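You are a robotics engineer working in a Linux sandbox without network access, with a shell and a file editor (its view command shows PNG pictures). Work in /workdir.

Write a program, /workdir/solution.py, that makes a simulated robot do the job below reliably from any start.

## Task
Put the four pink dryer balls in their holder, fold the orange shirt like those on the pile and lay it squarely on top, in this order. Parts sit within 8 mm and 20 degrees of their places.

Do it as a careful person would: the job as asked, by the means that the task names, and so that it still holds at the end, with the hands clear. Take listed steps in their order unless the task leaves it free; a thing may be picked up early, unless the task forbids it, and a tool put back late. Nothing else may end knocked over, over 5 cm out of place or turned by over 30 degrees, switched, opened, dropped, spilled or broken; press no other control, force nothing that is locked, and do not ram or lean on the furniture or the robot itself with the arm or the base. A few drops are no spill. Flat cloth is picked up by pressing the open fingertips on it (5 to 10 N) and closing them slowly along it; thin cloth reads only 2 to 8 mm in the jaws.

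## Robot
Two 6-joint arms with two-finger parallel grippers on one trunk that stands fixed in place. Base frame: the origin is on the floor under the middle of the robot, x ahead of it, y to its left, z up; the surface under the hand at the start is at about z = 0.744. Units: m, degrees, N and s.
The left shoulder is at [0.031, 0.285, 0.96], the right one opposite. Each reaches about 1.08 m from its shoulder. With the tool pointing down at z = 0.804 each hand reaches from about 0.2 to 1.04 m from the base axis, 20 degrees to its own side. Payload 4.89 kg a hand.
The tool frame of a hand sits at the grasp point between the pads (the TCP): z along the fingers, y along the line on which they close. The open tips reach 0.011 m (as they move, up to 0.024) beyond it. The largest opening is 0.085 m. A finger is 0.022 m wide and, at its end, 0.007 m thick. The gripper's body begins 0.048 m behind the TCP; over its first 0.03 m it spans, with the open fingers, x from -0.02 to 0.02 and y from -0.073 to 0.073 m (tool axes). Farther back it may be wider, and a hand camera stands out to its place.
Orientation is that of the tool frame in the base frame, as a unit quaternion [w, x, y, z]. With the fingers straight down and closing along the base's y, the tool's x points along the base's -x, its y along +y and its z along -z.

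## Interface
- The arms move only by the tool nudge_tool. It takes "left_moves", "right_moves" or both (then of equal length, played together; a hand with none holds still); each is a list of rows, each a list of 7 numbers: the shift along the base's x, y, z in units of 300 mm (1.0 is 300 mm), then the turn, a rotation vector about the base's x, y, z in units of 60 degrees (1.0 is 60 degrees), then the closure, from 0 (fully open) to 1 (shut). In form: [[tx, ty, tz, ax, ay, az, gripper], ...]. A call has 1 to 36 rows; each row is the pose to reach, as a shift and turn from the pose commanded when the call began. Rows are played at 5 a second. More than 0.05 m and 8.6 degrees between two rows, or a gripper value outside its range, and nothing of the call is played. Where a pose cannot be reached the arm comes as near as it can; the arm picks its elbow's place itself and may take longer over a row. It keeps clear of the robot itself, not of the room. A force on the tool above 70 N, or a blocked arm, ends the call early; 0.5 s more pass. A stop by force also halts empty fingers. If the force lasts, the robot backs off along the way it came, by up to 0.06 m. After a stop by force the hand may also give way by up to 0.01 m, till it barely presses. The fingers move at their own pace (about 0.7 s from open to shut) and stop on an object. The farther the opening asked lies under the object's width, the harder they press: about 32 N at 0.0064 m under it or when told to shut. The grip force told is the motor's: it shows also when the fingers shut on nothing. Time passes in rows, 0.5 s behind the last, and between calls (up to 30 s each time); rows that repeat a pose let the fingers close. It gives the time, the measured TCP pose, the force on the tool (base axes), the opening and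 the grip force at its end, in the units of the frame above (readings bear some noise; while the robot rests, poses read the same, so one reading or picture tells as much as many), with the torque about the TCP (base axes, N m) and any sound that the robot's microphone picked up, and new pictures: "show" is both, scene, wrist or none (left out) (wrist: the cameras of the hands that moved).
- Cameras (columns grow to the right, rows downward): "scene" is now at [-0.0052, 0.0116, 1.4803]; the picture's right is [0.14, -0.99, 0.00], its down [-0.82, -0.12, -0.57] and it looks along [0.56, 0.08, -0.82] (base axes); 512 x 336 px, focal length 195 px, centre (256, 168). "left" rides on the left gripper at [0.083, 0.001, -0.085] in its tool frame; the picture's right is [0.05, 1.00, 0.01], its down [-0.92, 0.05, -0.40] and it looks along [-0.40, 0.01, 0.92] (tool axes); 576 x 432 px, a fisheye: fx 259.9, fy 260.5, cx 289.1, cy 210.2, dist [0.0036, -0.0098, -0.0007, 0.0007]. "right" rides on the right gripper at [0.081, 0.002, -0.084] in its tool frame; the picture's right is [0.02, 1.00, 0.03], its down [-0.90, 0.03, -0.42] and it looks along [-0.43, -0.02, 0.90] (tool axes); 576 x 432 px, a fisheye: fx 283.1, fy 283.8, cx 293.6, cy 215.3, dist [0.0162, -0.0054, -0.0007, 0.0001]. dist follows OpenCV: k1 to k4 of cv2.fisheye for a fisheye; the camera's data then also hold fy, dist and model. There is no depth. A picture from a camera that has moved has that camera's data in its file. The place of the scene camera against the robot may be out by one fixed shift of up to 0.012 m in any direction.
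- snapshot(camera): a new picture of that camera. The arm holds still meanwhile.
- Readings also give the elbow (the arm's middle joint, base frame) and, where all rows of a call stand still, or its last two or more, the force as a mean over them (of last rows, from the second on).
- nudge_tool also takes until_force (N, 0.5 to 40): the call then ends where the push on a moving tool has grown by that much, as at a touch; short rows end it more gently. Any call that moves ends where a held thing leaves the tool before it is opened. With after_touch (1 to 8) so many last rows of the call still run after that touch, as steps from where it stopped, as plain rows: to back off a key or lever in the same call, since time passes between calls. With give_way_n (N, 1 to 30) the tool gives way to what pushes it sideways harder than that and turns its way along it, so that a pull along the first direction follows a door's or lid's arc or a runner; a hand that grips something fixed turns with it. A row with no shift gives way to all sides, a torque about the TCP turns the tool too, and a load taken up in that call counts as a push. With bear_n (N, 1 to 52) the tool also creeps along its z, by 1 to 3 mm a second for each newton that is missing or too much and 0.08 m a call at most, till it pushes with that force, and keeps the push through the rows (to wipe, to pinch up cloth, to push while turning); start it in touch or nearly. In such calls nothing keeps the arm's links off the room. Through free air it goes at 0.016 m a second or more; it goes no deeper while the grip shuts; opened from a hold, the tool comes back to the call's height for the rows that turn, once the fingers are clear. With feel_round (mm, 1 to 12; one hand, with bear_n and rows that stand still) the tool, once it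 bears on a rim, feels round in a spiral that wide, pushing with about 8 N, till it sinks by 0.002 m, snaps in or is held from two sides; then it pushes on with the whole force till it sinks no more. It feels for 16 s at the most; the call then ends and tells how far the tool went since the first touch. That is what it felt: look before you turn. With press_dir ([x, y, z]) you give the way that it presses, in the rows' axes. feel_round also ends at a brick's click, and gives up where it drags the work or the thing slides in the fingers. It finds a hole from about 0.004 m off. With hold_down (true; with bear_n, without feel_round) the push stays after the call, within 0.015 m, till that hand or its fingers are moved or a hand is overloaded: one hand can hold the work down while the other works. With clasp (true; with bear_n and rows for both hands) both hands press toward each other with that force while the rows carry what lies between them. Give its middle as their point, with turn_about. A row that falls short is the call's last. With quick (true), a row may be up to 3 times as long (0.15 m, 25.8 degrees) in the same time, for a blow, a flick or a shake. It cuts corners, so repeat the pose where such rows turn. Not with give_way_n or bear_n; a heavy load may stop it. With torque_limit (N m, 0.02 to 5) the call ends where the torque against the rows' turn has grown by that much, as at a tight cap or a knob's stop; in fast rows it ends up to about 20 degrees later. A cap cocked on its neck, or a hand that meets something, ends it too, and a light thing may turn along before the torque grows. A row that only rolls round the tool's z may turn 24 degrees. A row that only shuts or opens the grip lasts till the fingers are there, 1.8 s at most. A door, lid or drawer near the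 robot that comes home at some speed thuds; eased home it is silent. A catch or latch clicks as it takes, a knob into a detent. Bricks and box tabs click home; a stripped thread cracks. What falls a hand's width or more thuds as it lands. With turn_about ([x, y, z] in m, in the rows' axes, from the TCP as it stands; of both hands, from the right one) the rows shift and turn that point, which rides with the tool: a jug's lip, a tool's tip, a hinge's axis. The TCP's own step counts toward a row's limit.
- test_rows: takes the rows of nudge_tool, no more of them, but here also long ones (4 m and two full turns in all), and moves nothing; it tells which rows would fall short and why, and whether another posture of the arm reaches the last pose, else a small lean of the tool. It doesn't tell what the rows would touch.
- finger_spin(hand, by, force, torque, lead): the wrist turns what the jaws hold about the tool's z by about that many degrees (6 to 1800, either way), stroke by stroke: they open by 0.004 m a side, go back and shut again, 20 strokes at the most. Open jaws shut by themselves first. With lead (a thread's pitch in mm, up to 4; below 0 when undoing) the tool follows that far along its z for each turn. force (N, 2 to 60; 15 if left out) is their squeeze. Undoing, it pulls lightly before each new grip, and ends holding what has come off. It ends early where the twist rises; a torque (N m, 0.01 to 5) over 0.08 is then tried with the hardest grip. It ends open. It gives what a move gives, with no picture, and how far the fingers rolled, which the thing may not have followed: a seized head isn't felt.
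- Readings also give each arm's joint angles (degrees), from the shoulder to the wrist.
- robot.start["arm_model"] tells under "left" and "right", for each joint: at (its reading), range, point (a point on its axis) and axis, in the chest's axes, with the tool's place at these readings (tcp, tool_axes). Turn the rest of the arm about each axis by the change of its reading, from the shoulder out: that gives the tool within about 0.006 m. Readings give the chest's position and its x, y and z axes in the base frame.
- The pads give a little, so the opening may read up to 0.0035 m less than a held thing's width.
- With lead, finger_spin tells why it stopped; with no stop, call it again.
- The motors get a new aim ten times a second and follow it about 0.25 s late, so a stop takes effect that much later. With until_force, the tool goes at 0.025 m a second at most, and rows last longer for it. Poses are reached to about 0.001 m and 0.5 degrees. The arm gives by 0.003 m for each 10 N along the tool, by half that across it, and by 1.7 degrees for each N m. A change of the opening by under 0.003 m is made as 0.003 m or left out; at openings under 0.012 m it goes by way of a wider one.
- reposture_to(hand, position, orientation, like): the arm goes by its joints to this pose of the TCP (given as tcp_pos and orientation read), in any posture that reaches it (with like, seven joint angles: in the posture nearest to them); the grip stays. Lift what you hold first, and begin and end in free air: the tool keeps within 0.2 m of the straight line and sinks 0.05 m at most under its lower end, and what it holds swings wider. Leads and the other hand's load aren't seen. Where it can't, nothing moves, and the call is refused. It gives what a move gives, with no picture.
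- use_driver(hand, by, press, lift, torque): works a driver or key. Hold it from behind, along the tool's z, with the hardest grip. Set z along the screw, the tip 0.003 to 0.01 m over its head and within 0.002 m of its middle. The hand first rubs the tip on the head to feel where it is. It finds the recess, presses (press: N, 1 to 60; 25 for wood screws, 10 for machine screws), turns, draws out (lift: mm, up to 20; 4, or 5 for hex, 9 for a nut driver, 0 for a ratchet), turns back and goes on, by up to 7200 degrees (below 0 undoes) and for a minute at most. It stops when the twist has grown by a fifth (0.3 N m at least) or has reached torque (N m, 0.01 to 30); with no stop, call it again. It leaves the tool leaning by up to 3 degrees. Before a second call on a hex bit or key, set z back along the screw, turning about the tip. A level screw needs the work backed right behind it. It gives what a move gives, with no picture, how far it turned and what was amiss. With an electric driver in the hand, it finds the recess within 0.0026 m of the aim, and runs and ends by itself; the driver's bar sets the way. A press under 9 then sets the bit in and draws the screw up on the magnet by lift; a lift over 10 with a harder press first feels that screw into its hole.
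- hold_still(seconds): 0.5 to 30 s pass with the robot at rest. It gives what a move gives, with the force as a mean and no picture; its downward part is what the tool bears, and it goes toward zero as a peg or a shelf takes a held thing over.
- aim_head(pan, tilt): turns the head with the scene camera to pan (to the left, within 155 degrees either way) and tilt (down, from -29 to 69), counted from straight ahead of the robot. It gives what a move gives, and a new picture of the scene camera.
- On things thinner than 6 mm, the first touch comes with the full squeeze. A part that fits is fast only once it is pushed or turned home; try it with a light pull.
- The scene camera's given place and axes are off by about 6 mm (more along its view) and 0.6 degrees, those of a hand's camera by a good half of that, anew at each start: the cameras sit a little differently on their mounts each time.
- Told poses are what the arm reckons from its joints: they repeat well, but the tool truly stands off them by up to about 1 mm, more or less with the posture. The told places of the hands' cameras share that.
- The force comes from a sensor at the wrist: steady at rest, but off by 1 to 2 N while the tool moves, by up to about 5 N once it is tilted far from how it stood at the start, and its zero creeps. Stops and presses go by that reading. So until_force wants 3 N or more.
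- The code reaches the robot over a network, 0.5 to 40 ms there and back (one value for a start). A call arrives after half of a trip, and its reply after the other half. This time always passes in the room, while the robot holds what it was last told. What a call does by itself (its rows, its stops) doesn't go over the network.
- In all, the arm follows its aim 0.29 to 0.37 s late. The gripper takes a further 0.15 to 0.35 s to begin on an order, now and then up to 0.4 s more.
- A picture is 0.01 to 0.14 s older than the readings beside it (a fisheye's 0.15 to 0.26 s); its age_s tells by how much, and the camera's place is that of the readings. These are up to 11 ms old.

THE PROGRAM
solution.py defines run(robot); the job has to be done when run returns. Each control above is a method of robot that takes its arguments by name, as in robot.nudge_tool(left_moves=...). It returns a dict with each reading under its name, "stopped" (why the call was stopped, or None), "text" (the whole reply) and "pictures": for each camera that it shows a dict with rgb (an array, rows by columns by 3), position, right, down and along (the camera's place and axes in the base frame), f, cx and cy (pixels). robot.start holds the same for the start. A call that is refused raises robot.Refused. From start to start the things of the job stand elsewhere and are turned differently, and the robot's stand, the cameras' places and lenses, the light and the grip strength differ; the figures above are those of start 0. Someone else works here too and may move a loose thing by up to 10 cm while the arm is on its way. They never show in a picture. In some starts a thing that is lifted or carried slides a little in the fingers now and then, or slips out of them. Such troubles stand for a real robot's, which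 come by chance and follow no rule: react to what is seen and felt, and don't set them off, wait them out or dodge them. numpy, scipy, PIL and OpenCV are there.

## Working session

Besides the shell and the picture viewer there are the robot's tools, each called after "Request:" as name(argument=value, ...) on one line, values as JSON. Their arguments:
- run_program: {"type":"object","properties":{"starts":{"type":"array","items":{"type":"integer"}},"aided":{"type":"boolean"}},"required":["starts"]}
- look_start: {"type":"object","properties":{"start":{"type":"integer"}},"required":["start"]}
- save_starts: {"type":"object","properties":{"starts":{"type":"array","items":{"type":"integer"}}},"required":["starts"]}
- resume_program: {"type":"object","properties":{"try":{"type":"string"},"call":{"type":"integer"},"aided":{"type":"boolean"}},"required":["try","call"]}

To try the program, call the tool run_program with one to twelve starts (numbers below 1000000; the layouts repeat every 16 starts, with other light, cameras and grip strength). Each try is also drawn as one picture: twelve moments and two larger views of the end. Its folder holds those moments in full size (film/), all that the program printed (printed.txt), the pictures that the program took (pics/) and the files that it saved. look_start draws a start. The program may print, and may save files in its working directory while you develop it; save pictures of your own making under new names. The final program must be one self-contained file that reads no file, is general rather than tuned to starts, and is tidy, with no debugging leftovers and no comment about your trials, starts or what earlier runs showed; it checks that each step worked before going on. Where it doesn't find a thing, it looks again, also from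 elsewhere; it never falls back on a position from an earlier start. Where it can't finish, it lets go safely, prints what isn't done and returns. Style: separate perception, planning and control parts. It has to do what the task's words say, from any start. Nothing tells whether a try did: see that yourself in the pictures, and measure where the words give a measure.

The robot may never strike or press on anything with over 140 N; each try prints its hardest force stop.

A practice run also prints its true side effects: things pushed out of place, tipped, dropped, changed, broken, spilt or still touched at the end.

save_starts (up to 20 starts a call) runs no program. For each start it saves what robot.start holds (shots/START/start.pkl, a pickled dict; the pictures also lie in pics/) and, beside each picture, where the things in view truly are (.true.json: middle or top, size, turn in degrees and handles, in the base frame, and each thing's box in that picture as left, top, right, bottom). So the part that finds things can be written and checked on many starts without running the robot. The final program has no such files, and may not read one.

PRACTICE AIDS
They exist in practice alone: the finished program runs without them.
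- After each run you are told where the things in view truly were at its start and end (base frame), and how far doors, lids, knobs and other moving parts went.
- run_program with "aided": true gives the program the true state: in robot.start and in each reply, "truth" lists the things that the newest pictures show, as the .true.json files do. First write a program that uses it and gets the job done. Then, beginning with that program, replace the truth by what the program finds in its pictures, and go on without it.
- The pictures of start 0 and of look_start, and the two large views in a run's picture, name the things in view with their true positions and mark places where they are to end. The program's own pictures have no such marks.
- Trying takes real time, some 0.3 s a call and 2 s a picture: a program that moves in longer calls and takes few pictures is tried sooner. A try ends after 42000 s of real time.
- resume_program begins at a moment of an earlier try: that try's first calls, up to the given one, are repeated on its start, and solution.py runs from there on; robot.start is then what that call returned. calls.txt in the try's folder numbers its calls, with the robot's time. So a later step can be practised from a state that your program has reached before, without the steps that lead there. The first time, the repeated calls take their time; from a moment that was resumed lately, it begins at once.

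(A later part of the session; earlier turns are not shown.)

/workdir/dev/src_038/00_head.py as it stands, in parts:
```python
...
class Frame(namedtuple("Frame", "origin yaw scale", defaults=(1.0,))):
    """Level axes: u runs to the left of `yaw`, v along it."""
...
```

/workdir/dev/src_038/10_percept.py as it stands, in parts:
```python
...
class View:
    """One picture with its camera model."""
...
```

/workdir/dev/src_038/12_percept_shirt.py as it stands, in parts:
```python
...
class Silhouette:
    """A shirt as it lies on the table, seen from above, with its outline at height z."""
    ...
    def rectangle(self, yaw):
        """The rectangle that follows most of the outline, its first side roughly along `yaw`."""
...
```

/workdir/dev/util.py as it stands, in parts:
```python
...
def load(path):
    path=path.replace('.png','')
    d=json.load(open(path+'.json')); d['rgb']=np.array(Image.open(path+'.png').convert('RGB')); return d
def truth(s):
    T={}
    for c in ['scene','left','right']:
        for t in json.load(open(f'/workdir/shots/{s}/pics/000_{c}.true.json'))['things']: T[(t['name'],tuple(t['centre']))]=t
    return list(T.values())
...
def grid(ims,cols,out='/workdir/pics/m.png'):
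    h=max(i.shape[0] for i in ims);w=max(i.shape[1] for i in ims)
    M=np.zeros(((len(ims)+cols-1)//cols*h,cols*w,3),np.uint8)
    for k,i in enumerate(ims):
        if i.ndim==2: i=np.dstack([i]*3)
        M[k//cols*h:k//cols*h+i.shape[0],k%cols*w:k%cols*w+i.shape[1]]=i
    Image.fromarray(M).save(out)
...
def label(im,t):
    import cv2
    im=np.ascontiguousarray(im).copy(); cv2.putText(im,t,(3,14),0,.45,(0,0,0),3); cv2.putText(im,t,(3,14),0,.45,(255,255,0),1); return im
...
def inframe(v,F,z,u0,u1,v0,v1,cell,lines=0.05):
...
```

Request:
run_program(starts=[116,120,121,122,123,124,125,126,128,129,130,145])

```text
start 116: the program ran to its end; ended at 391 s after 175 calls; force stops 0; side effects: none; picture: runs/038_start116/film.png
truly, at the start (base frame, m): ball holder middle [0.969, -0.306, 0.761], turned -117.0 degrees; dryer ball middle [0.683, -0.09, 0.773], turned -77.0 degrees; dryer ball middle [0.778, -0.166, 0.773], turned -97.0 degrees; dryer ball middle [0.918, -0.033, 0.773], turned 178.0 degrees; dryer ball middle [0.773, -0.071, 0.773], turned -17.0 degrees; orange toddler shirt middle [0.711, 0.249, 0.771], its own corners (two of the hem, then the upper outer ends) [[0.622, 0.24, 0.75], [0.634, 0.314, 0.751], [0.733, 0.333, 0.751], [0.766, 0.21, 0.749]], the middle of its top edge [0.776, 0.307, 0.764], 20% lying open; folded toddler shirt middle [0.669, -0.382, 0.808]; folded toddler shirt middle [0.674, -0.379, 0.783]; folded toddler shirt middle [0.666, -0.378, 0.76]
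truly, at the end (base frame, m): ball holder middle [0.969, -0.306, 0.761], turned -117.0 degrees; dryer ball middle [0.926, -0.319, 0.777], turned -81.0 degrees; dryer ball middle [1.014, -0.292, 0.777], turned -53.0 degrees; dryer ball middle [0.98, -0.342, 0.777], turned 174.0 degrees; dryer ball middle [0.961, -0.265, 0.777], turned -13.0 degrees; orange toddler shirt middle [0.662, -0.361, 0.829], its own corners (two of the hem, then the upper outer ends) [[0.703, -0.392, 0.832], [0.688, -0.317, 0.834], [0.638, -0.406, 0.823], [0.707, -0.39, 0.837]], the middle of its top edge [0.697, -0.44, 0.824], 19% lying open; dryer sheets box middle [1.19, -0.48, 0.791], turned -101.0 degrees; folded toddler shirt middle [0.67, -0.383, 0.804]; folded toddler shirt middle [0.675, -0.38, 0.782]; folded toddler shirt middle [0.666, -0.379, 0.759]; linen water bottle middle [1.157, -0.606, 0.832], turned -36.0 degrees
Done: the balls are in their holder and the folded shirt lies on the pile.

start 120: the program ran to its end; ended at 600 s after 252 calls; force stops 0; side effects: none; picture: runs/038_start120/film.png
truly, at the start (base frame, m): ball holder middle [0.824, -0.499, 0.75], turned -24.0 degrees; dryer ball middle [0.657, -0.349, 0.763], turned 97.0 degrees; dryer ball middle [0.607, -0.296, 0.763], turned -33.0 degrees; dryer ball middle [0.463, -0.311, 0.763], turned -7.0 degrees; dryer ball middle [0.851, -0.298, 0.763], turned -106.0 degrees; orange toddler shirt middle [0.549, 0.108, 0.759], its own corners (two of the hem, then the upper outer ends) [[0.461, 0.115, 0.738], [0.485, 0.185, 0.739], [0.586, 0.187, 0.738], [0.597, 0.061, 0.737]], the middle of its top edge [0.624, 0.155, 0.752], 20% lying open; folded toddler shirt middle [0.495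, -0.55, 0.796]; folded toddler shirt middle [0.493, -0.544, 0.771]; folded toddler shirt middle [0.49, -0.552, 0.748]
truly, at the end (base frame, m): ball holder middle [0.824, -0.499, 0.75], turned -24.0 degrees; dryer ball middle [0.839, -0.542, 0.767], turned 132.0 degrees; dryer ball middle [0.804, -0.458, 0.767], turned -17.0 degrees; dryer ball middle [0.788, -0.515, 0.768], turned 16.0 degrees; dryer ball middle [0.861, -0.486, 0.767], turned -90.0 degrees; orange toddler shirt middle [0.481, -0.556, 0.817], its own corners (two of the hem, then the upper outer ends) [[0.472, -0.515, 0.808], [0.504, -0.589, 0.809], [0.541, -0.592, 0.819], [0.512, -0.516, 0.813]], the middle of its top edge [0.567, -0.532, 0.814], 22% lying open; dryer sheets box middle [0.987, -0.709, 0.781], turned -108.0 degrees; linen water bottle middle [0.935, -0.874, 0.821], turned -127.0 degrees; folded toddler shirt middle [0.495, -0.55, 0.792]; folded toddler shirt middle [0.493, -0.544, 0.769]; folded toddler shirt middle [0.49, -0.552, 0.747]
Beginning again with the shirt: the folded shirt is not square.
Beginning again with the shirt: no cuff came to hang lowest.
Done: the balls are in their holder and the folded shirt lies on the pile.

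start 121: the program ran to its end; ended at 402 s after 171 calls; force stops 0; side effects: none; picture: runs/038_start121/film.png
truly, at the start (base frame, m): ball holder middle [0.987, -0.341, 0.756], turned 78.0 degrees; dryer ball middle [0.868, -0.101, 0.767], turned -90.0 degrees; dryer ball middle [0.759, -0.166, 0.767], turned -80.0 degrees; dryer ball middle [0.668, -0.098, 0.767], turned -71.0 degrees; dryer ball middle [0.716, -0.216, 0.767], turned -53.0 degrees; orange toddler shirt middle [0.776, 0.304, 0.767], its own corners (two of the hem, then the upper outer ends) [[0.688, 0.315, 0.745], [0.716, 0.384, 0.746], [0.817, 0.38, 0.746], [0.821, 0.254, 0.744]], the middle of its top edge [0.853, 0.346, 0.759], 20% lying open; folded toddler shirt middle [0.62, -0.429, 0.803]; folded toddler shirt middle [0.62, -0.423, 0.779]; folded toddler shirt middle [0.616, -0.43, 0.755]
truly, at the end (base frame, m): ball holder middle [0.987, -0.341, 0.756], turned 78.0 degrees; dryer ball middle [1.024, -0.316, 0.771], turned -73.0 degrees; dryer ball middle [1.012, -0.374, 0.771], turned -72.0 degrees; dryer ball middle [0.95, -0.362, 0.771], turned -50.0 degrees; dryer ball middle [0.962, -0.307, 0.771], turned -35.0 degrees; orange toddler shirt middle [0.604, -0.431, 0.825], its own corners (two of the hem, then the upper outer ends) [[0.65, -0.398, 0.818], [0.608, -0.388, 0.827], [0.631, -0.449, 0.815], [0.639, -0.41, 0.83]], the middle of its top edge [0.696, -0.425, 0.821], 20% lying open; dryer sheets box middle [1.1, -0.576, 0.784], turned -123.0 degrees; folded toddler shirt middle [0.62, -0.429, 0.8]; folded toddler shirt middle [0.62, -0.423, 0.777]; linen water bottle middle [1.069, -0.749, 0.835], turned -114.0 degrees; folded toddler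 shirt middle [0.615, -0.43, 0.754]
Done: the balls are in their holder and the folded shirt lies on the pile.

start 122: the program ran to its end; ended at 346 s after 160 calls; force stops 0; side effects: none; picture: runs/038_start122/film.png
truly, at the start (base frame, m): ball holder middle [0.953, -0.386, 0.75], turned 41.0 degrees; dryer ball middle [0.736, 0.025, 0.762], turned -5.0 degrees; dryer ball middle [0.825, -0.167, 0.762], turned -126.0 degrees; dryer ball middle [0.727, -0.095, 0.762], turned -161.0 degrees; dryer ball middle [0.452, -0.058, 0.762], turned 140.0 degrees; orange toddler shirt middle [0.651, 0.229, 0.76], its own corners (two of the hem, then the upper outer ends) [[0.572, 0.188, 0.739], [0.556, 0.261, 0.74], [0.641, 0.315, 0.739], [0.717, 0.214, 0.738]], the middle of its top edge [0.69, 0.308, 0.752], 20% lying open; folded toddler shirt middle [0.582, -0.39, 0.797]; folded toddler shirt middle [0.579, -0.384, 0.772]; folded toddler shirt middle [0.578, -0.392, 0.749]
truly, at the end (base frame, m): ball holder middle [0.953, -0.385, 0.75], turned 41.0 degrees; dryer ball middle [0.951, -0.43, 0.766], turned -34.0 degrees; dryer ball middle [0.998, -0.386, 0.766], turned -136.0 degrees; dryer ball middle [0.954, -0.346, 0.766], turned 177.0 degrees; dryer ball middle [0.909, -0.385, 0.766], turned 100.0 degrees; orange toddler shirt middle [0.58, -0.393, 0.817], its own corners (two of the hem, then the upper outer ends) [[0.615, -0.334, 0.813], [0.634, -0.398, 0.81], [0.634, -0.4, 0.823], [0.603, -0.38, 0.823]], the middle of its top edge [0.652, -0.352, 0.813], 21% lying open; dryer sheets box middle [1.121, -0.487, 0.782], turned -111.0 degrees; linen water bottle middle [1.099, -0.672, 0.83], turned -130.0 degrees;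 folded toddler shirt middle [0.582, -0.389, 0.793]; folded toddler shirt middle [0.579, -0.384, 0.77]; folded toddler shirt middle [0.578, -0.392, 0.748]
Done: the balls are in their holder and the folded shirt lies on the pile.

start 123: the program ran to its end; ended at 370 s after 163 calls; force stops 0; side effects: none; picture: runs/038_start123/film.png
truly, at the start (base frame, m): ball holder middle [0.836, -0.477, 0.758], turned 98.0 degrees; dryer ball middle [0.779, -0.103, 0.77], turned -115.0 degrees; dryer ball middle [0.607, 0.017, 0.77], turned -54.0 degrees; dryer ball middle [0.774, -0.2, 0.77], turned -152.0 degrees; dryer ball middle [0.8, -0.357, 0.77], turned -6.0 degrees; orange toddler shirt middle [0.773, 0.292, 0.767], its own corners (two of the hem, then the upper outer ends) [[0.684, 0.282, 0.746], [0.695, 0.356, 0.747], [0.794, 0.376, 0.746], [0.828, 0.255, 0.745]], the middle of its top edge [0.837, 0.351, 0.76], 20% lying open; folded toddler shirt middle [0.621, -0.422, 0.804]; folded toddler shirt middle [0.623, -0.416, 0.779]; folded toddler shirt middle [0.616, -0.421, 0.756]
truly, at the end (base frame, m): ball holder middle [0.836, -0.477, 0.758], turned 98.0 degrees; dryer ball middle [0.807, -0.508, 0.775], turned -161.0 degrees; dryer ball middle [0.799, -0.447, 0.774], turned -118.0 degrees; dryer ball middle [0.868, -0.445, 0.776], turned 139.0 degrees; dryer ball middle [0.873, -0.501, 0.775], turned 27.0 degrees; orange toddler shirt middle [0.61, -0.421, 0.826], its own corners (two of the hem, then the upper outer ends) [[0.645, -0.397, 0.821], [0.637, -0.47, 0.819], [0.631, -0.472, 0.826], [0.66, -0.384, 0.829]], the middle of its top edge [0.704, -0.439, 0.821], 20% lying open; dryer sheets box middle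 [1.12, -0.534, 0.783], turned -95.0 degrees; linen water bottle middle [1.069, -0.681, 0.831], turned -111.0 degrees; folded toddler shirt middle [0.621, -0.422, 0.801]; folded toddler shirt middle [0.623, -0.416, 0.779]; folded toddler shirt middle [0.616, -0.421, 0.755]
Done: the balls are in their holder and the folded shirt lies on the pile.

start 124: the program ran to its end; ended at 367 s after 168 calls; force stops 0; side effects: none; picture: runs/038_start124/film.png
truly, at the start (base frame, m): ball holder middle [0.984, -0.162, 0.749], turned 96.0 degrees; dryer ball middle [0.754, 0.08, 0.76], turned 12.0 degrees; dryer ball middle [0.699, 0.208, 0.76], turned 135.0 degrees; dryer ball middle [0.923, 0.145, 0.76], turned -153.0 degrees; dryer ball middle [0.835, -0.022, 0.76], turned -110.0 degrees; orange toddler shirt middle [0.621, 0.353, 0.759], its own corners (two of the hem, then the upper outer ends) [[0.534, 0.336, 0.738], [0.539, 0.411, 0.739], [0.636, 0.439, 0.738], [0.68, 0.32, 0.737]], the middle of its top edge [0.681, 0.417, 0.751], 20% lying open; folded toddler shirt middle [0.806, -0.315, 0.796]; folded toddler shirt middle [0.8, -0.314, 0.771]; folded toddler shirt middle [0.806, -0.32, 0.747]
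truly, at the end (base frame, m): ball holder middle [0.984, -0.162, 0.749], turned 96.0 degrees; dryer ball middle [0.956, -0.132, 0.765], turned 17.0 degrees; dryer ball middle [0.961, -0.19, 0.766], turned 141.0 degrees; dryer ball middle [1.014, -0.186, 0.765], turned -85.0 degrees; dryer ball middle [1.01, -0.126, 0.765], turned -74.0 degrees; orange toddler shirt middle [0.813, -0.325, 0.814], its own corners (two of the hem, then the upper outer ends) [[0.795, -0.25, 0.812], [0.806, -0.352, 0.801], [0.836, -0.293, 0.811], [0.809, -0.301, 0.824]], the middle of its top edge [0.814, -0.23, 0.816], 21% lying open; folded toddler shirt middle [0.807, -0.313, 0.79]; folded toddler shirt middle [0.8, -0.313, 0.767]; folded toddler shirt middle [0.806, -0.319, 0.746]; dryer sheets box middle [1.276, -0.244, 0.781], turned -102.0 degrees; linen water bottle middle [1.309, -0.417, 0.819], turned -10.0 degrees
Done: the balls are in their holder and the folded shirt lies on the pile.

start 125: the program ran to its end; ended at 349 s after 159 calls; force stops 0; side effects: none; picture: runs/038_start125/film.png
truly, at the start (base frame, m): ball holder middle [0.892, -0.342, 0.751], turned 47.0 degrees; dryer ball middle [0.728, -0.075, 0.763], turned -41.0 degrees; dryer ball middle [0.537, -0.139, 0.763], turned 103.0 degrees; dryer ball middle [0.688, -0.281, 0.763], turned 92.0 degrees; dryer ball middle [0.586, -0.248, 0.763], turned 154.0 degrees; orange toddler shirt middle [0.663, 0.139, 0.761], its own corners (two of the hem, then the upper outer ends) [[0.579, 0.111, 0.74], [0.573, 0.185, 0.741], [0.666, 0.226, 0.74], [0.725, 0.114, 0.739]], the middle of its top edge [0.713, 0.211, 0.754], 20% lying open; folded toddler shirt middle [0.515,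 -0.499, 0.798]; folded toddler shirt middle [0.512, -0.494, 0.773]; folded toddler shirt middle [0.511, -0.502, 0.75]
truly, at the end (base frame, m): ball holder middle [0.892, -0.342, 0.751], turned 47.0 degrees; dryer ball middle [0.888, -0.298, 0.767], turned -57.0 degrees; dryer ball middle [0.854, -0.343, 0.767], turned 84.0 degrees; dryer ball middle [0.932, -0.343, 0.767], turned 91.0 degrees; dryer ball middle [0.892, -0.38, 0.767], turned 153.0 degrees; orange toddler shirt middle [0.503, -0.499, 0.82], its own corners (two of the hem, then the upper outer ends) [[0.544, -0.449, 0.817], [0.543, -0.529, 0.815], [0.542, -0.509, 0.819], [0.526, -0.474, 0.823]], the middle of its top edge [0.585, -0.462, 0.818], 20% lying open; dryer sheets box middle [0.957, -0.704, 0.78], turned -102.0 degrees
Done: the balls are in their holder and the folded shirt lies on the pile.

start 126: the program ran to its end; ended at 376 s after 166 calls; force stops 0; side effects: none; picture: runs/038_start126/film.png
truly, at the start (base frame, m): ball holder middle [1.002, -0.317, 0.761], turned 11.0 degrees; dryer ball middle [0.698, 0.083, 0.774], turned 153.0 degrees; dryer ball middle [0.735, -0.006, 0.774], turned -158.0 degrees; dryer ball middle [0.844, -0.123, 0.774], turned -133.0 degrees; dryer ball middle [0.651, -0.164, 0.774], turned 37.0 degrees; orange toddler shirt middle [0.707, 0.339, 0.771], its own corners (two of the hem, then the upper outer ends) [[0.618, 0.342, 0.749], [0.64, 0.414, 0.75], [0.741, 0.419, 0.75], [0.756, 0.293, 0.748]], the middle of its top edge [0.779, 0.388, 0.763], 20% lying open; folded toddler shirt middle [0.678, -0.338, 0.807]; folded toddler shirt middle [0.682, -0.334, 0.783]; folded toddler shirt middle [0.674, -0.335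, 0.759]
truly, at the end (base frame, m): ball holder middle [1.002, -0.316, 0.761], turned 11.0 degrees; dryer ball middle [0.965, -0.288, 0.778], turned 96.0 degrees; dryer ball middle [0.974, -0.356, 0.778], turned -178.0 degrees; dryer ball middle [1.04, -0.337, 0.778], turned -163.0 degrees; dryer ball middle [1.024, -0.276, 0.779], turned 60.0 degrees; orange toddler shirt middle [0.662, -0.336, 0.826], its own corners (two of the hem, then the upper outer ends) [[0.721, -0.361, 0.826], [0.64, -0.347, 0.819], [0.657, -0.389, 0.823], [0.691, -0.333, 0.829]], the middle of its top edge [0.732, -0.382, 0.83], 22% lying open; dryer sheets box middle [1.153, -0.405, 0.79], turned -71.0 degrees; linen water bottle middle [1.089, -0.568, 0.845], turned -36.0 degrees; folded toddler shirt middle [0.677, -0.337, 0.802]; folded toddler shirt middle [0.682, -0.333, 0.78]; folded toddler shirt middle [0.674, -0.335, 0.758]
Done: the balls are in their holder and the folded shirt lies on the pile.

start 128: the program ran to its end; ended at 361 s after 159 calls; force stops 0; side effects: none; picture: runs/038_start128/film.png
truly, at the start (base frame, m): ball holder middle [0.684, -0.283, 0.757], turned -80.0 degrees; dryer ball middle [0.582, -0.088, 0.768], turned -127.0 degrees; dryer ball middle [0.403, -0.247, 0.768], turned 171.0 degrees; dryer ball middle [0.496, 0.024, 0.768], turned -160.0 degrees; dryer ball middle [0.658, -0.06, 0.768], turned -97.0 degrees; orange toddler shirt middle [0.428, 0.218, 0.768], its own corners (two of the hem, then the upper outer ends) [[0.349, 0.179, 0.746], [0.334, 0.252, 0.747], [0.42, 0.305, 0.747], [0.494, 0.202, 0.745]], the middle of its top edge [0.468, 0.296, 0.76], 20% lying open; folded toddler shirt middle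 [0.486, -0.468, 0.804]; folded toddler shirt middle [0.491, -0.464, 0.78]; folded toddler shirt middle [0.482, -0.465, 0.756]
truly, at the end (base frame, m): ball holder middle [0.684, -0.284, 0.757], turned -80.0 degrees; dryer ball middle [0.708, -0.251, 0.772], turned 179.0 degrees; dryer ball middle [0.653, -0.26, 0.772], turned 140.0 degrees; dryer ball middle [0.661, -0.317, 0.772], turned 135.0 degrees; dryer ball middle [0.72, -0.307, 0.773], turned -152.0 degrees; orange toddler shirt middle [0.479, -0.464, 0.826], its own corners (two of the hem, then the upper outer ends) [[0.531, -0.461, 0.818], [0.45, -0.509, 0.824], [0.483, -0.517, 0.821], [0.528, -0.485, 0.825]], the middle of its top edge [0.552, -0.519, 0.825], 22% lying open; folded toddler shirt middle [0.486, -0.468, 0.801]; folded toddler shirt middle [0.491, -0.464, 0.778]; dryer sheets box middle [0.986, -0.49, 0.789], turned -72.0 degrees; folded toddler shirt middle [0.482, -0.465, 0.756]; linen water bottle middle [0.959, -0.654, 0.829], turned -85.0 degrees
Done: the balls are in their holder and the folded shirt lies on the pile.

start 129: the program ran to its end; ended at 443 s after 193 calls; force stops 0; side effects: none; picture: runs/038_start129/film.png
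truly, at the start (base frame, m): ball holder middle [0.713, -0.719, 0.749], turned 107.0 degrees; dryer ball middle [0.573, -0.56, 0.761], turned -115.0 degrees; dryer ball middle [0.373, -0.556, 0.761], turned 138.0 degrees; dryer ball middle [0.481, -0.599, 0.761], turned -22.0 degrees; dryer ball middle [0.409, -0.36, 0.761], turned -51.0 degrees; orange toddler shirt middle [0.709, -0.17, 0.76], its own corners (two of the hem, then the upper outer ends) [[0.644, -0.11, 0.738], [0.707, -0.07, 0.739], [0.787, -0.132, 0.739], [0.717, -0.237, 0.738]], the middle of its top edge [0.796, -0.181, 0.752], 20% lying open; folded toddler shirt middle [0.274, -0.743, 0.796]; folded toddler shirt middle [0.28, -0.741, 0.772]; folded toddler shirt middle [0.271, -0.739, 0.748]
truly, at the end (base frame, m): ball holder middle [0.713, -0.719, 0.749], turned 107.0 degrees; dryer ball middle [0.753, -0.737, 0.765], turned -121.0 degrees; dryer ball middle [0.694, -0.759, 0.765], turned -176.0 degrees; dryer ball middle [0.737, -0.685, 0.765], turned -13.0 degrees; dryer ball middle [0.678, -0.7, 0.765], turned -76.0 degrees; orange toddler shirt middle [0.28, -0.737, 0.818], its own corners (two of the hem, then the upper outer ends) [[0.297, -0.688, 0.806], [0.246, -0.757, 0.813], [0.258, -0.8, 0.82], [0.297, -0.778, 0.825]], the middle of its top edge [0.341, -0.808, 0.829], 19% lying open; dryer sheets box middle [0.601, -1.116, 0.777], turned -94.0 degrees
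Beginning again with the shirt: the shirt does not lie flat.
Done: the balls are in their holder and the folded shirt lies on the pile.

start 130: the program ran to its end; ended at 360 s after 164 calls; force stops 0; side effects: none; picture: runs/038_start130/film.png
truly, at the start (base frame, m): ball holder middle [0.86, -0.274, 0.749], turned -161.0 degrees; dryer ball middle [0.685, 0.015, 0.761], turned -179.0 degrees; dryer ball middle [0.662, -0.165, 0.761], turned -22.0 degrees; dryer ball middle [0.843, -0.019, 0.761], turned -44.0 degrees; dryer ball middle [0.54, -0.084, 0.761], turned 67.0 degrees; orange toddler shirt middle [0.598, 0.26, 0.759], its own corners (two of the hem, then the upper outer ends) [[0.54, 0.194, 0.737], [0.498, 0.256, 0.738], [0.558, 0.337, 0.738], [0.665, 0.27, 0.737]], the middle of its top edge [0.606, 0.347, 0.751], 20% lying open; folded toddler shirt middle [0.634, -0.407, 0.795]; folded toddler shirt middle [0.635, -0.401, 0.771]; folded toddler shirt middle [0.629, -0.408, 0.747]
truly, at the end (base frame, m): ball holder middle [0.86, -0.274, 0.749], turned -161.0 degrees; dryer ball middle [0.843, -0.309, 0.765], turned 132.0 degrees; dryer ball middle [0.9, -0.296, 0.765], turned -56.0 degrees; dryer ball middle [0.878, -0.236, 0.765], turned -82.0 degrees; dryer ball middle [0.819, -0.254, 0.765], turned 27.0 degrees; orange toddler shirt middle [0.619, -0.411, 0.817], its own corners (two of the hem, then the upper outer ends) [[0.625, -0.369, 0.819], [0.611, -0.392, 0.809], [0.659, -0.457, 0.813], [0.661, -0.406, 0.819]], the middle of its top edge [0.714, -0.405, 0.818], 21% lying open; dryer sheets box middle [1.147, -0.416, 0.779], turned -129.0 degrees; folded toddler shirt middle [0.634, -0.407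, 0.793]; folded toddler shirt middle [0.635, -0.401, 0.77]; folded toddler shirt middle [0.629, -0.408, 0.747]
Done: the balls are in their holder and the folded shirt lies on the pile.

start 145: the program ran to its end; ended at 790 s after 313 calls; force stops 0; side effects: none; picture: runs/038_start145/film.png
truly, at the start (base frame, m): ball holder middle [0.713, -0.719, 0.749], turned 107.0 degrees; dryer ball middle [0.573, -0.56, 0.761], turned -115.0 degrees; dryer ball middle [0.373, -0.556, 0.761], turned 138.0 degrees; dryer ball middle [0.481, -0.599, 0.761], turned -22.0 degrees; dryer ball middle [0.409, -0.36, 0.761], turned -51.0 degrees; orange toddler shirt middle [0.709, -0.17, 0.76], its own corners (two of the hem, then the upper outer ends) [[0.644, -0.11, 0.738], [0.707, -0.07, 0.739], [0.787, -0.132, 0.739], [0.717, -0.237, 0.738]], the middle of its top edge [0.796, -0.181, 0.752], 20% lying open; folded toddler shirt middle [0.274, -0.743, 0.796]; folded toddler shirt middle [0.28, -0.741, 0.772]; folded toddler shirt middle [0.271, -0.739, 0.748]
truly, at the end (base frame, m): ball holder middle [0.713, -0.719, 0.749], turned 107.0 degrees; dryer ball middle [0.75, -0.737, 0.765], turned -120.0 degrees; dryer ball middle [0.69, -0.756, 0.765], turned 179.0 degrees; dryer ball middle [0.734, -0.687, 0.765], turned -14.0 degrees; dryer ball middle [0.676, -0.7, 0.765], turned -76.0 degrees; orange toddler shirt middle [0.281, -0.738, 0.819], its own corners (two of the hem, then the upper outer ends) [[0.286, -0.72, 0.804], [0.298, -0.793, 0.83], [0.247, -0.797, 0.826], [0.297, -0.779, 0.834]], the middle of its top edge [0.332, -0.815, 0.831], 20% lying open; dryer sheets box middle [0.601, -1.116, 0.777], turned -94.0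 degrees
Beginning again with the shirt: the collar does not show in the middle on top.
Beginning again with the shirt: the hem does not lie free.
Done: the balls are in their holder and the folded shirt lies on the pile.
```

```bash
cd /workdir/dev && python3 judge.py 038
```

```text
116 pile [171. 174.] shirt [164. 159.] off [-0. -7.] yaw -1 overhang R,fold,L,collar [ 2.  2. -2. -9.] stick 8 neck 0.93 u=11
     corners short [10.  7. 16.  9.] of pile corners [19.  8. 18. 20.] dent 11
120 pile [171. 175.] shirt [179. 174.] off [-8. -3.] yaw 1 overhang R,fold,L,collar [18.  4. -2. -2.] stick 9 neck 0.84 u=-13
     corners short [ 6.  6. 14. 16.] of pile corners [ 4.  7. 11. 16.] dent 15
121 pile [172. 175.] shirt [162. 172.] off [-5.  1.] yaw -1 overhang R,fold,L,collar [ 4. -2. -8.  6.] stick 9 neck 0.84 u=3
     corners short [12.  4.  9. 10.] of pile corners [17.  8. 14. 13.] dent 8
122 pile [171. 175.] shirt [160. 170.] off [-6. 14.] yaw 3 overhang R,fold,L,collar [  5. -15.  -9.  19.] stick 7 neck 0.82 u=7
     corners short [17.  5. 11.  5.] of pile corners [15. 14. 20.  7.] dent 13
123 pile [171. 174.] shirt [170. 167.] off [-2. 10.] yaw 2 overhang R,fold,L,collar [  6. -12.   4.  14.] stick 9 neck 0.82 u=22
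     corners short [12.  8.  8. 12.] of pile corners [10. 12. 11.  8.] dent 9
124 pile [171. 174.] shirt [160. 167.] off [-18.  13.] yaw -2 overhang R,fold,L,collar [ 15. -14. -23.  15.] stick 5 neck 0.88 u=-16
     corners short [-1.  9. 10.  2.] of pile corners [ 9. 22. 11. -3.] dent 9
125 pile [171. 175.] shirt [162. 164.] off [0. 2.] yaw -6 overhang R,fold,L,collar [ 2. -5.  1.  1.] stick 10 neck 0.96 u=1
     corners short [15.  4. 13. 13.] of pile corners [17. 15. 25. 14.] dent 12
126 pile [171. 174.] shirt [173. 180.] off [-11.   8.] yaw 3 overhang R,fold,L,collar [13. -3. -3. 12.] stick 7 neck 0.67 u=-0
     corners short [-3.  7.  7.  4.] of pile corners [-2. 17.  9. -4.] dent 7
128 pile [171. 174.] shirt [170. 170.] off [-7. 11.] yaw 4 overhang R,fold,L,collar [  8. -11.  -5.  14.] stick 3 neck 0.84 u=-13
     corners short [6. 8. 9. 2.] of pile corners [ 4. 17. 12. -5.] dent 8
129 pile [171. 175.] shirt [170. 157.] off [-4. 14.] yaw -5 overhang R,fold,L,collar [  4. -20.  -2.  19.] stick 15 neck 0.97 u=-25
     corners short [ 7. 13.  6. 16.] of pile corners [ 4. 29. 21. 17.] dent 13
130 pile [171. 175.] shirt [170. 171.] off [-8.  3.] yaw 1 overhang R,fold,L,collar [11. -2. -7.  6.] stick 8 neck 0.91 u=-9
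     corners short [ 6.  5. 11.  7.] of pile corners [ 4.  7. 10.  2.] dent 9
145 pile [171. 175.] shirt [174. 165.] off [-3. 14.] yaw -5 overhang R,fold,L,collar [  8. -16.   1.  19.] stick 12 neck 0.86 u=-20
     corners short [12.  6. 10. 16.] of pile corners [ 9. 24. 21. 14.] dent 13
```

View /workdir/pics/m.png

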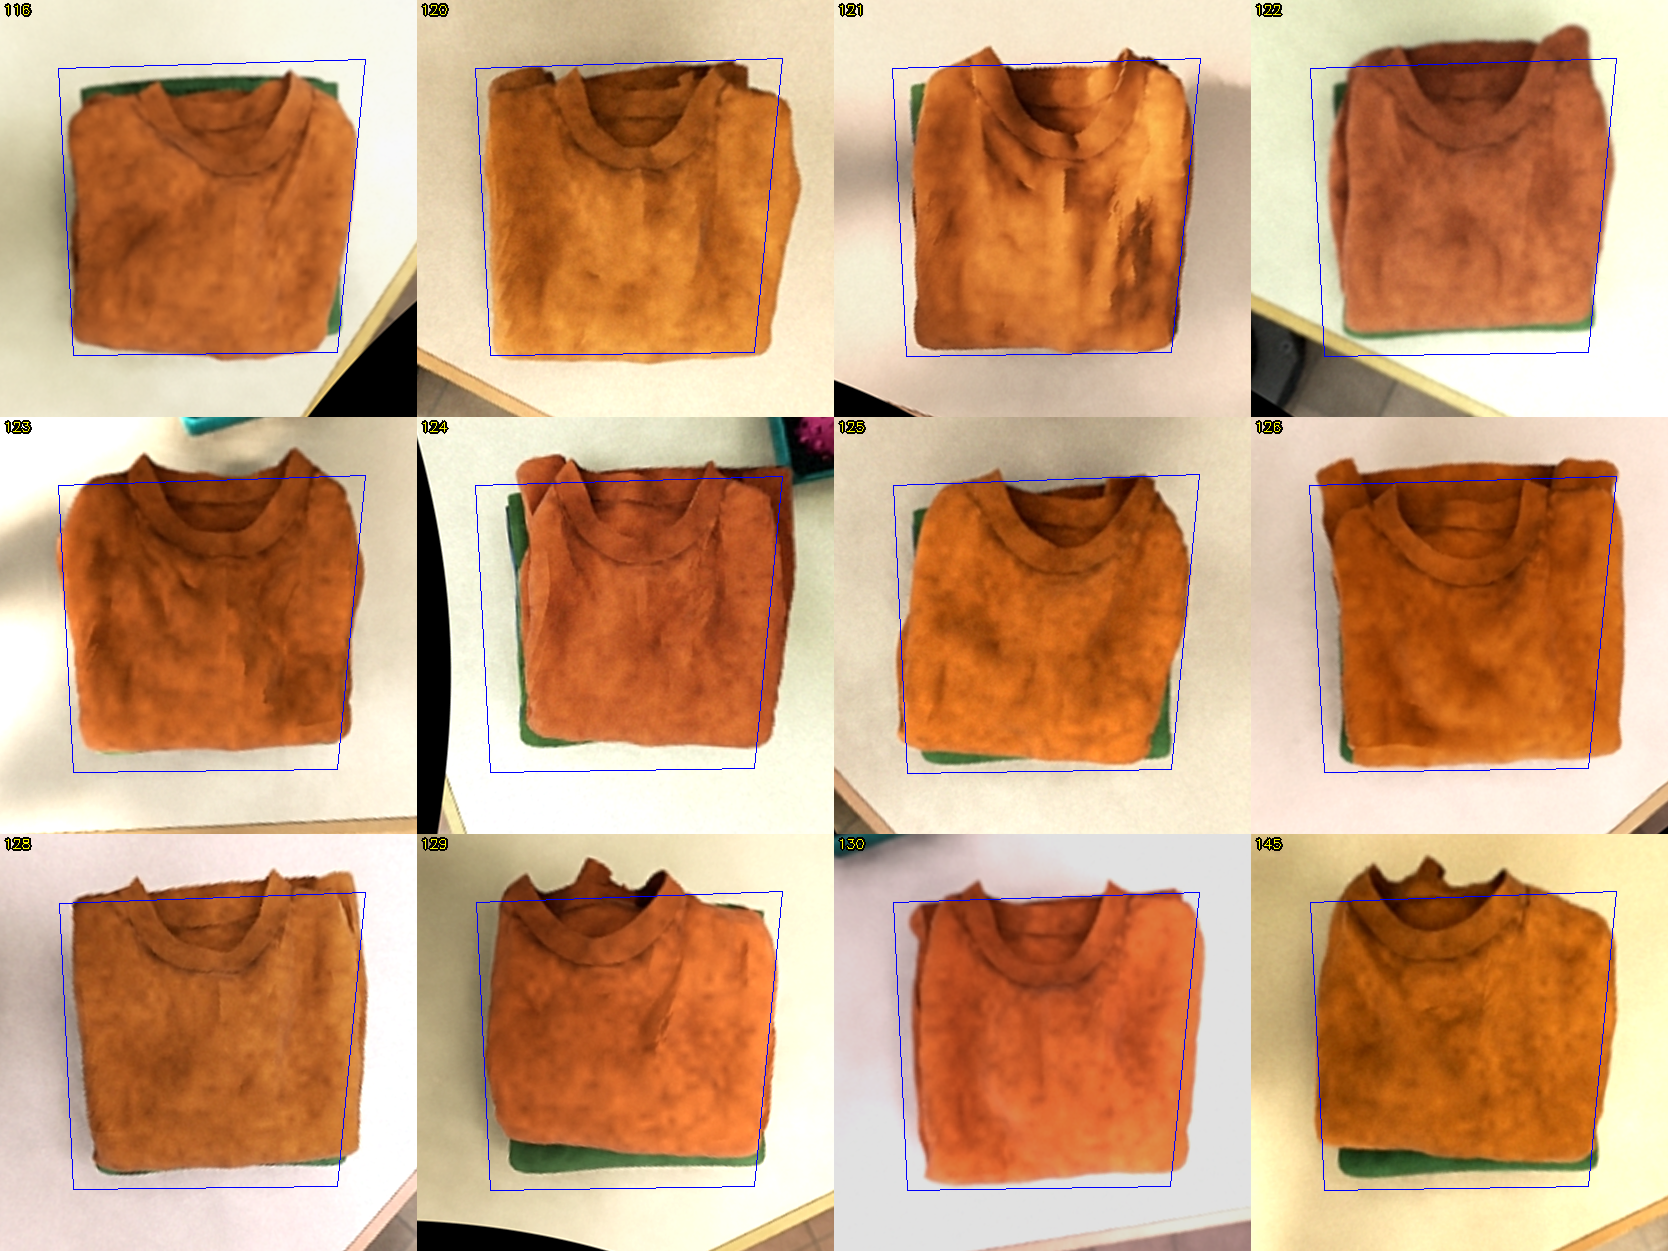

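```bash
cd /workdir/dev && cat > t36.py <<'EOF'
"every close look at the strip and the packet in final-build runs"
import cv2,sys,os,glob; from util import *; from lib import *
ims=[]
for a in sys.argv[1:]:
    b,s=a.split('s'); r=f'/workdir/runs/{b}_start{s}'; s=int(s); T=truth(s%16); z=[t for t in T if 'holder' in t['name']][0]['foot_top_z'][0]
    class Tb:
        def margin(self,pl): return np.ones(np.asarray(pl).shape[:-1])
    tb=Tb(); tb.z=z; yaw=0
    for f in sorted(glob.glob(r+'/pics/*.png')):
        if 'scene' in f or int(os.path.basename(f)[:3])<110: continue
        d=json.load(open(f[:-4]+'.json')); h=d['position'][2]-z
        if not(abs(h-.29)<.012 or abs(h-.361)<.012): continue
        v=View(load(f)); sh=Silhouette(v,tb,v.pos[:2],z+.014)
        if not .02<sh.area<.09: continue
        bx=sh.rectangle(0); L=0
        if bx.size.max()>.3: yaw=bx.yaw; w=.21
        else:
            if h>.33: L=.073; sh=Silhouette(v,tb,v.pos[:2],z+.014+L)
            bx=sh.rectangle(yaw-15*(s%16==1)); yaw=bx.yaw; w=.125
        im,px=inframe(v,Frame(bx.centre,bx.yaw),z+.014+L,-w,w,-w,w,w/160,0); ims.append(label(im[:320,:320],f'{s} {os.path.basename(f)[:-4]}'))
grid(ims,6)
EOF
python3 t36.py 038s129 038s145 038s120
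```

```text
(no output)
```

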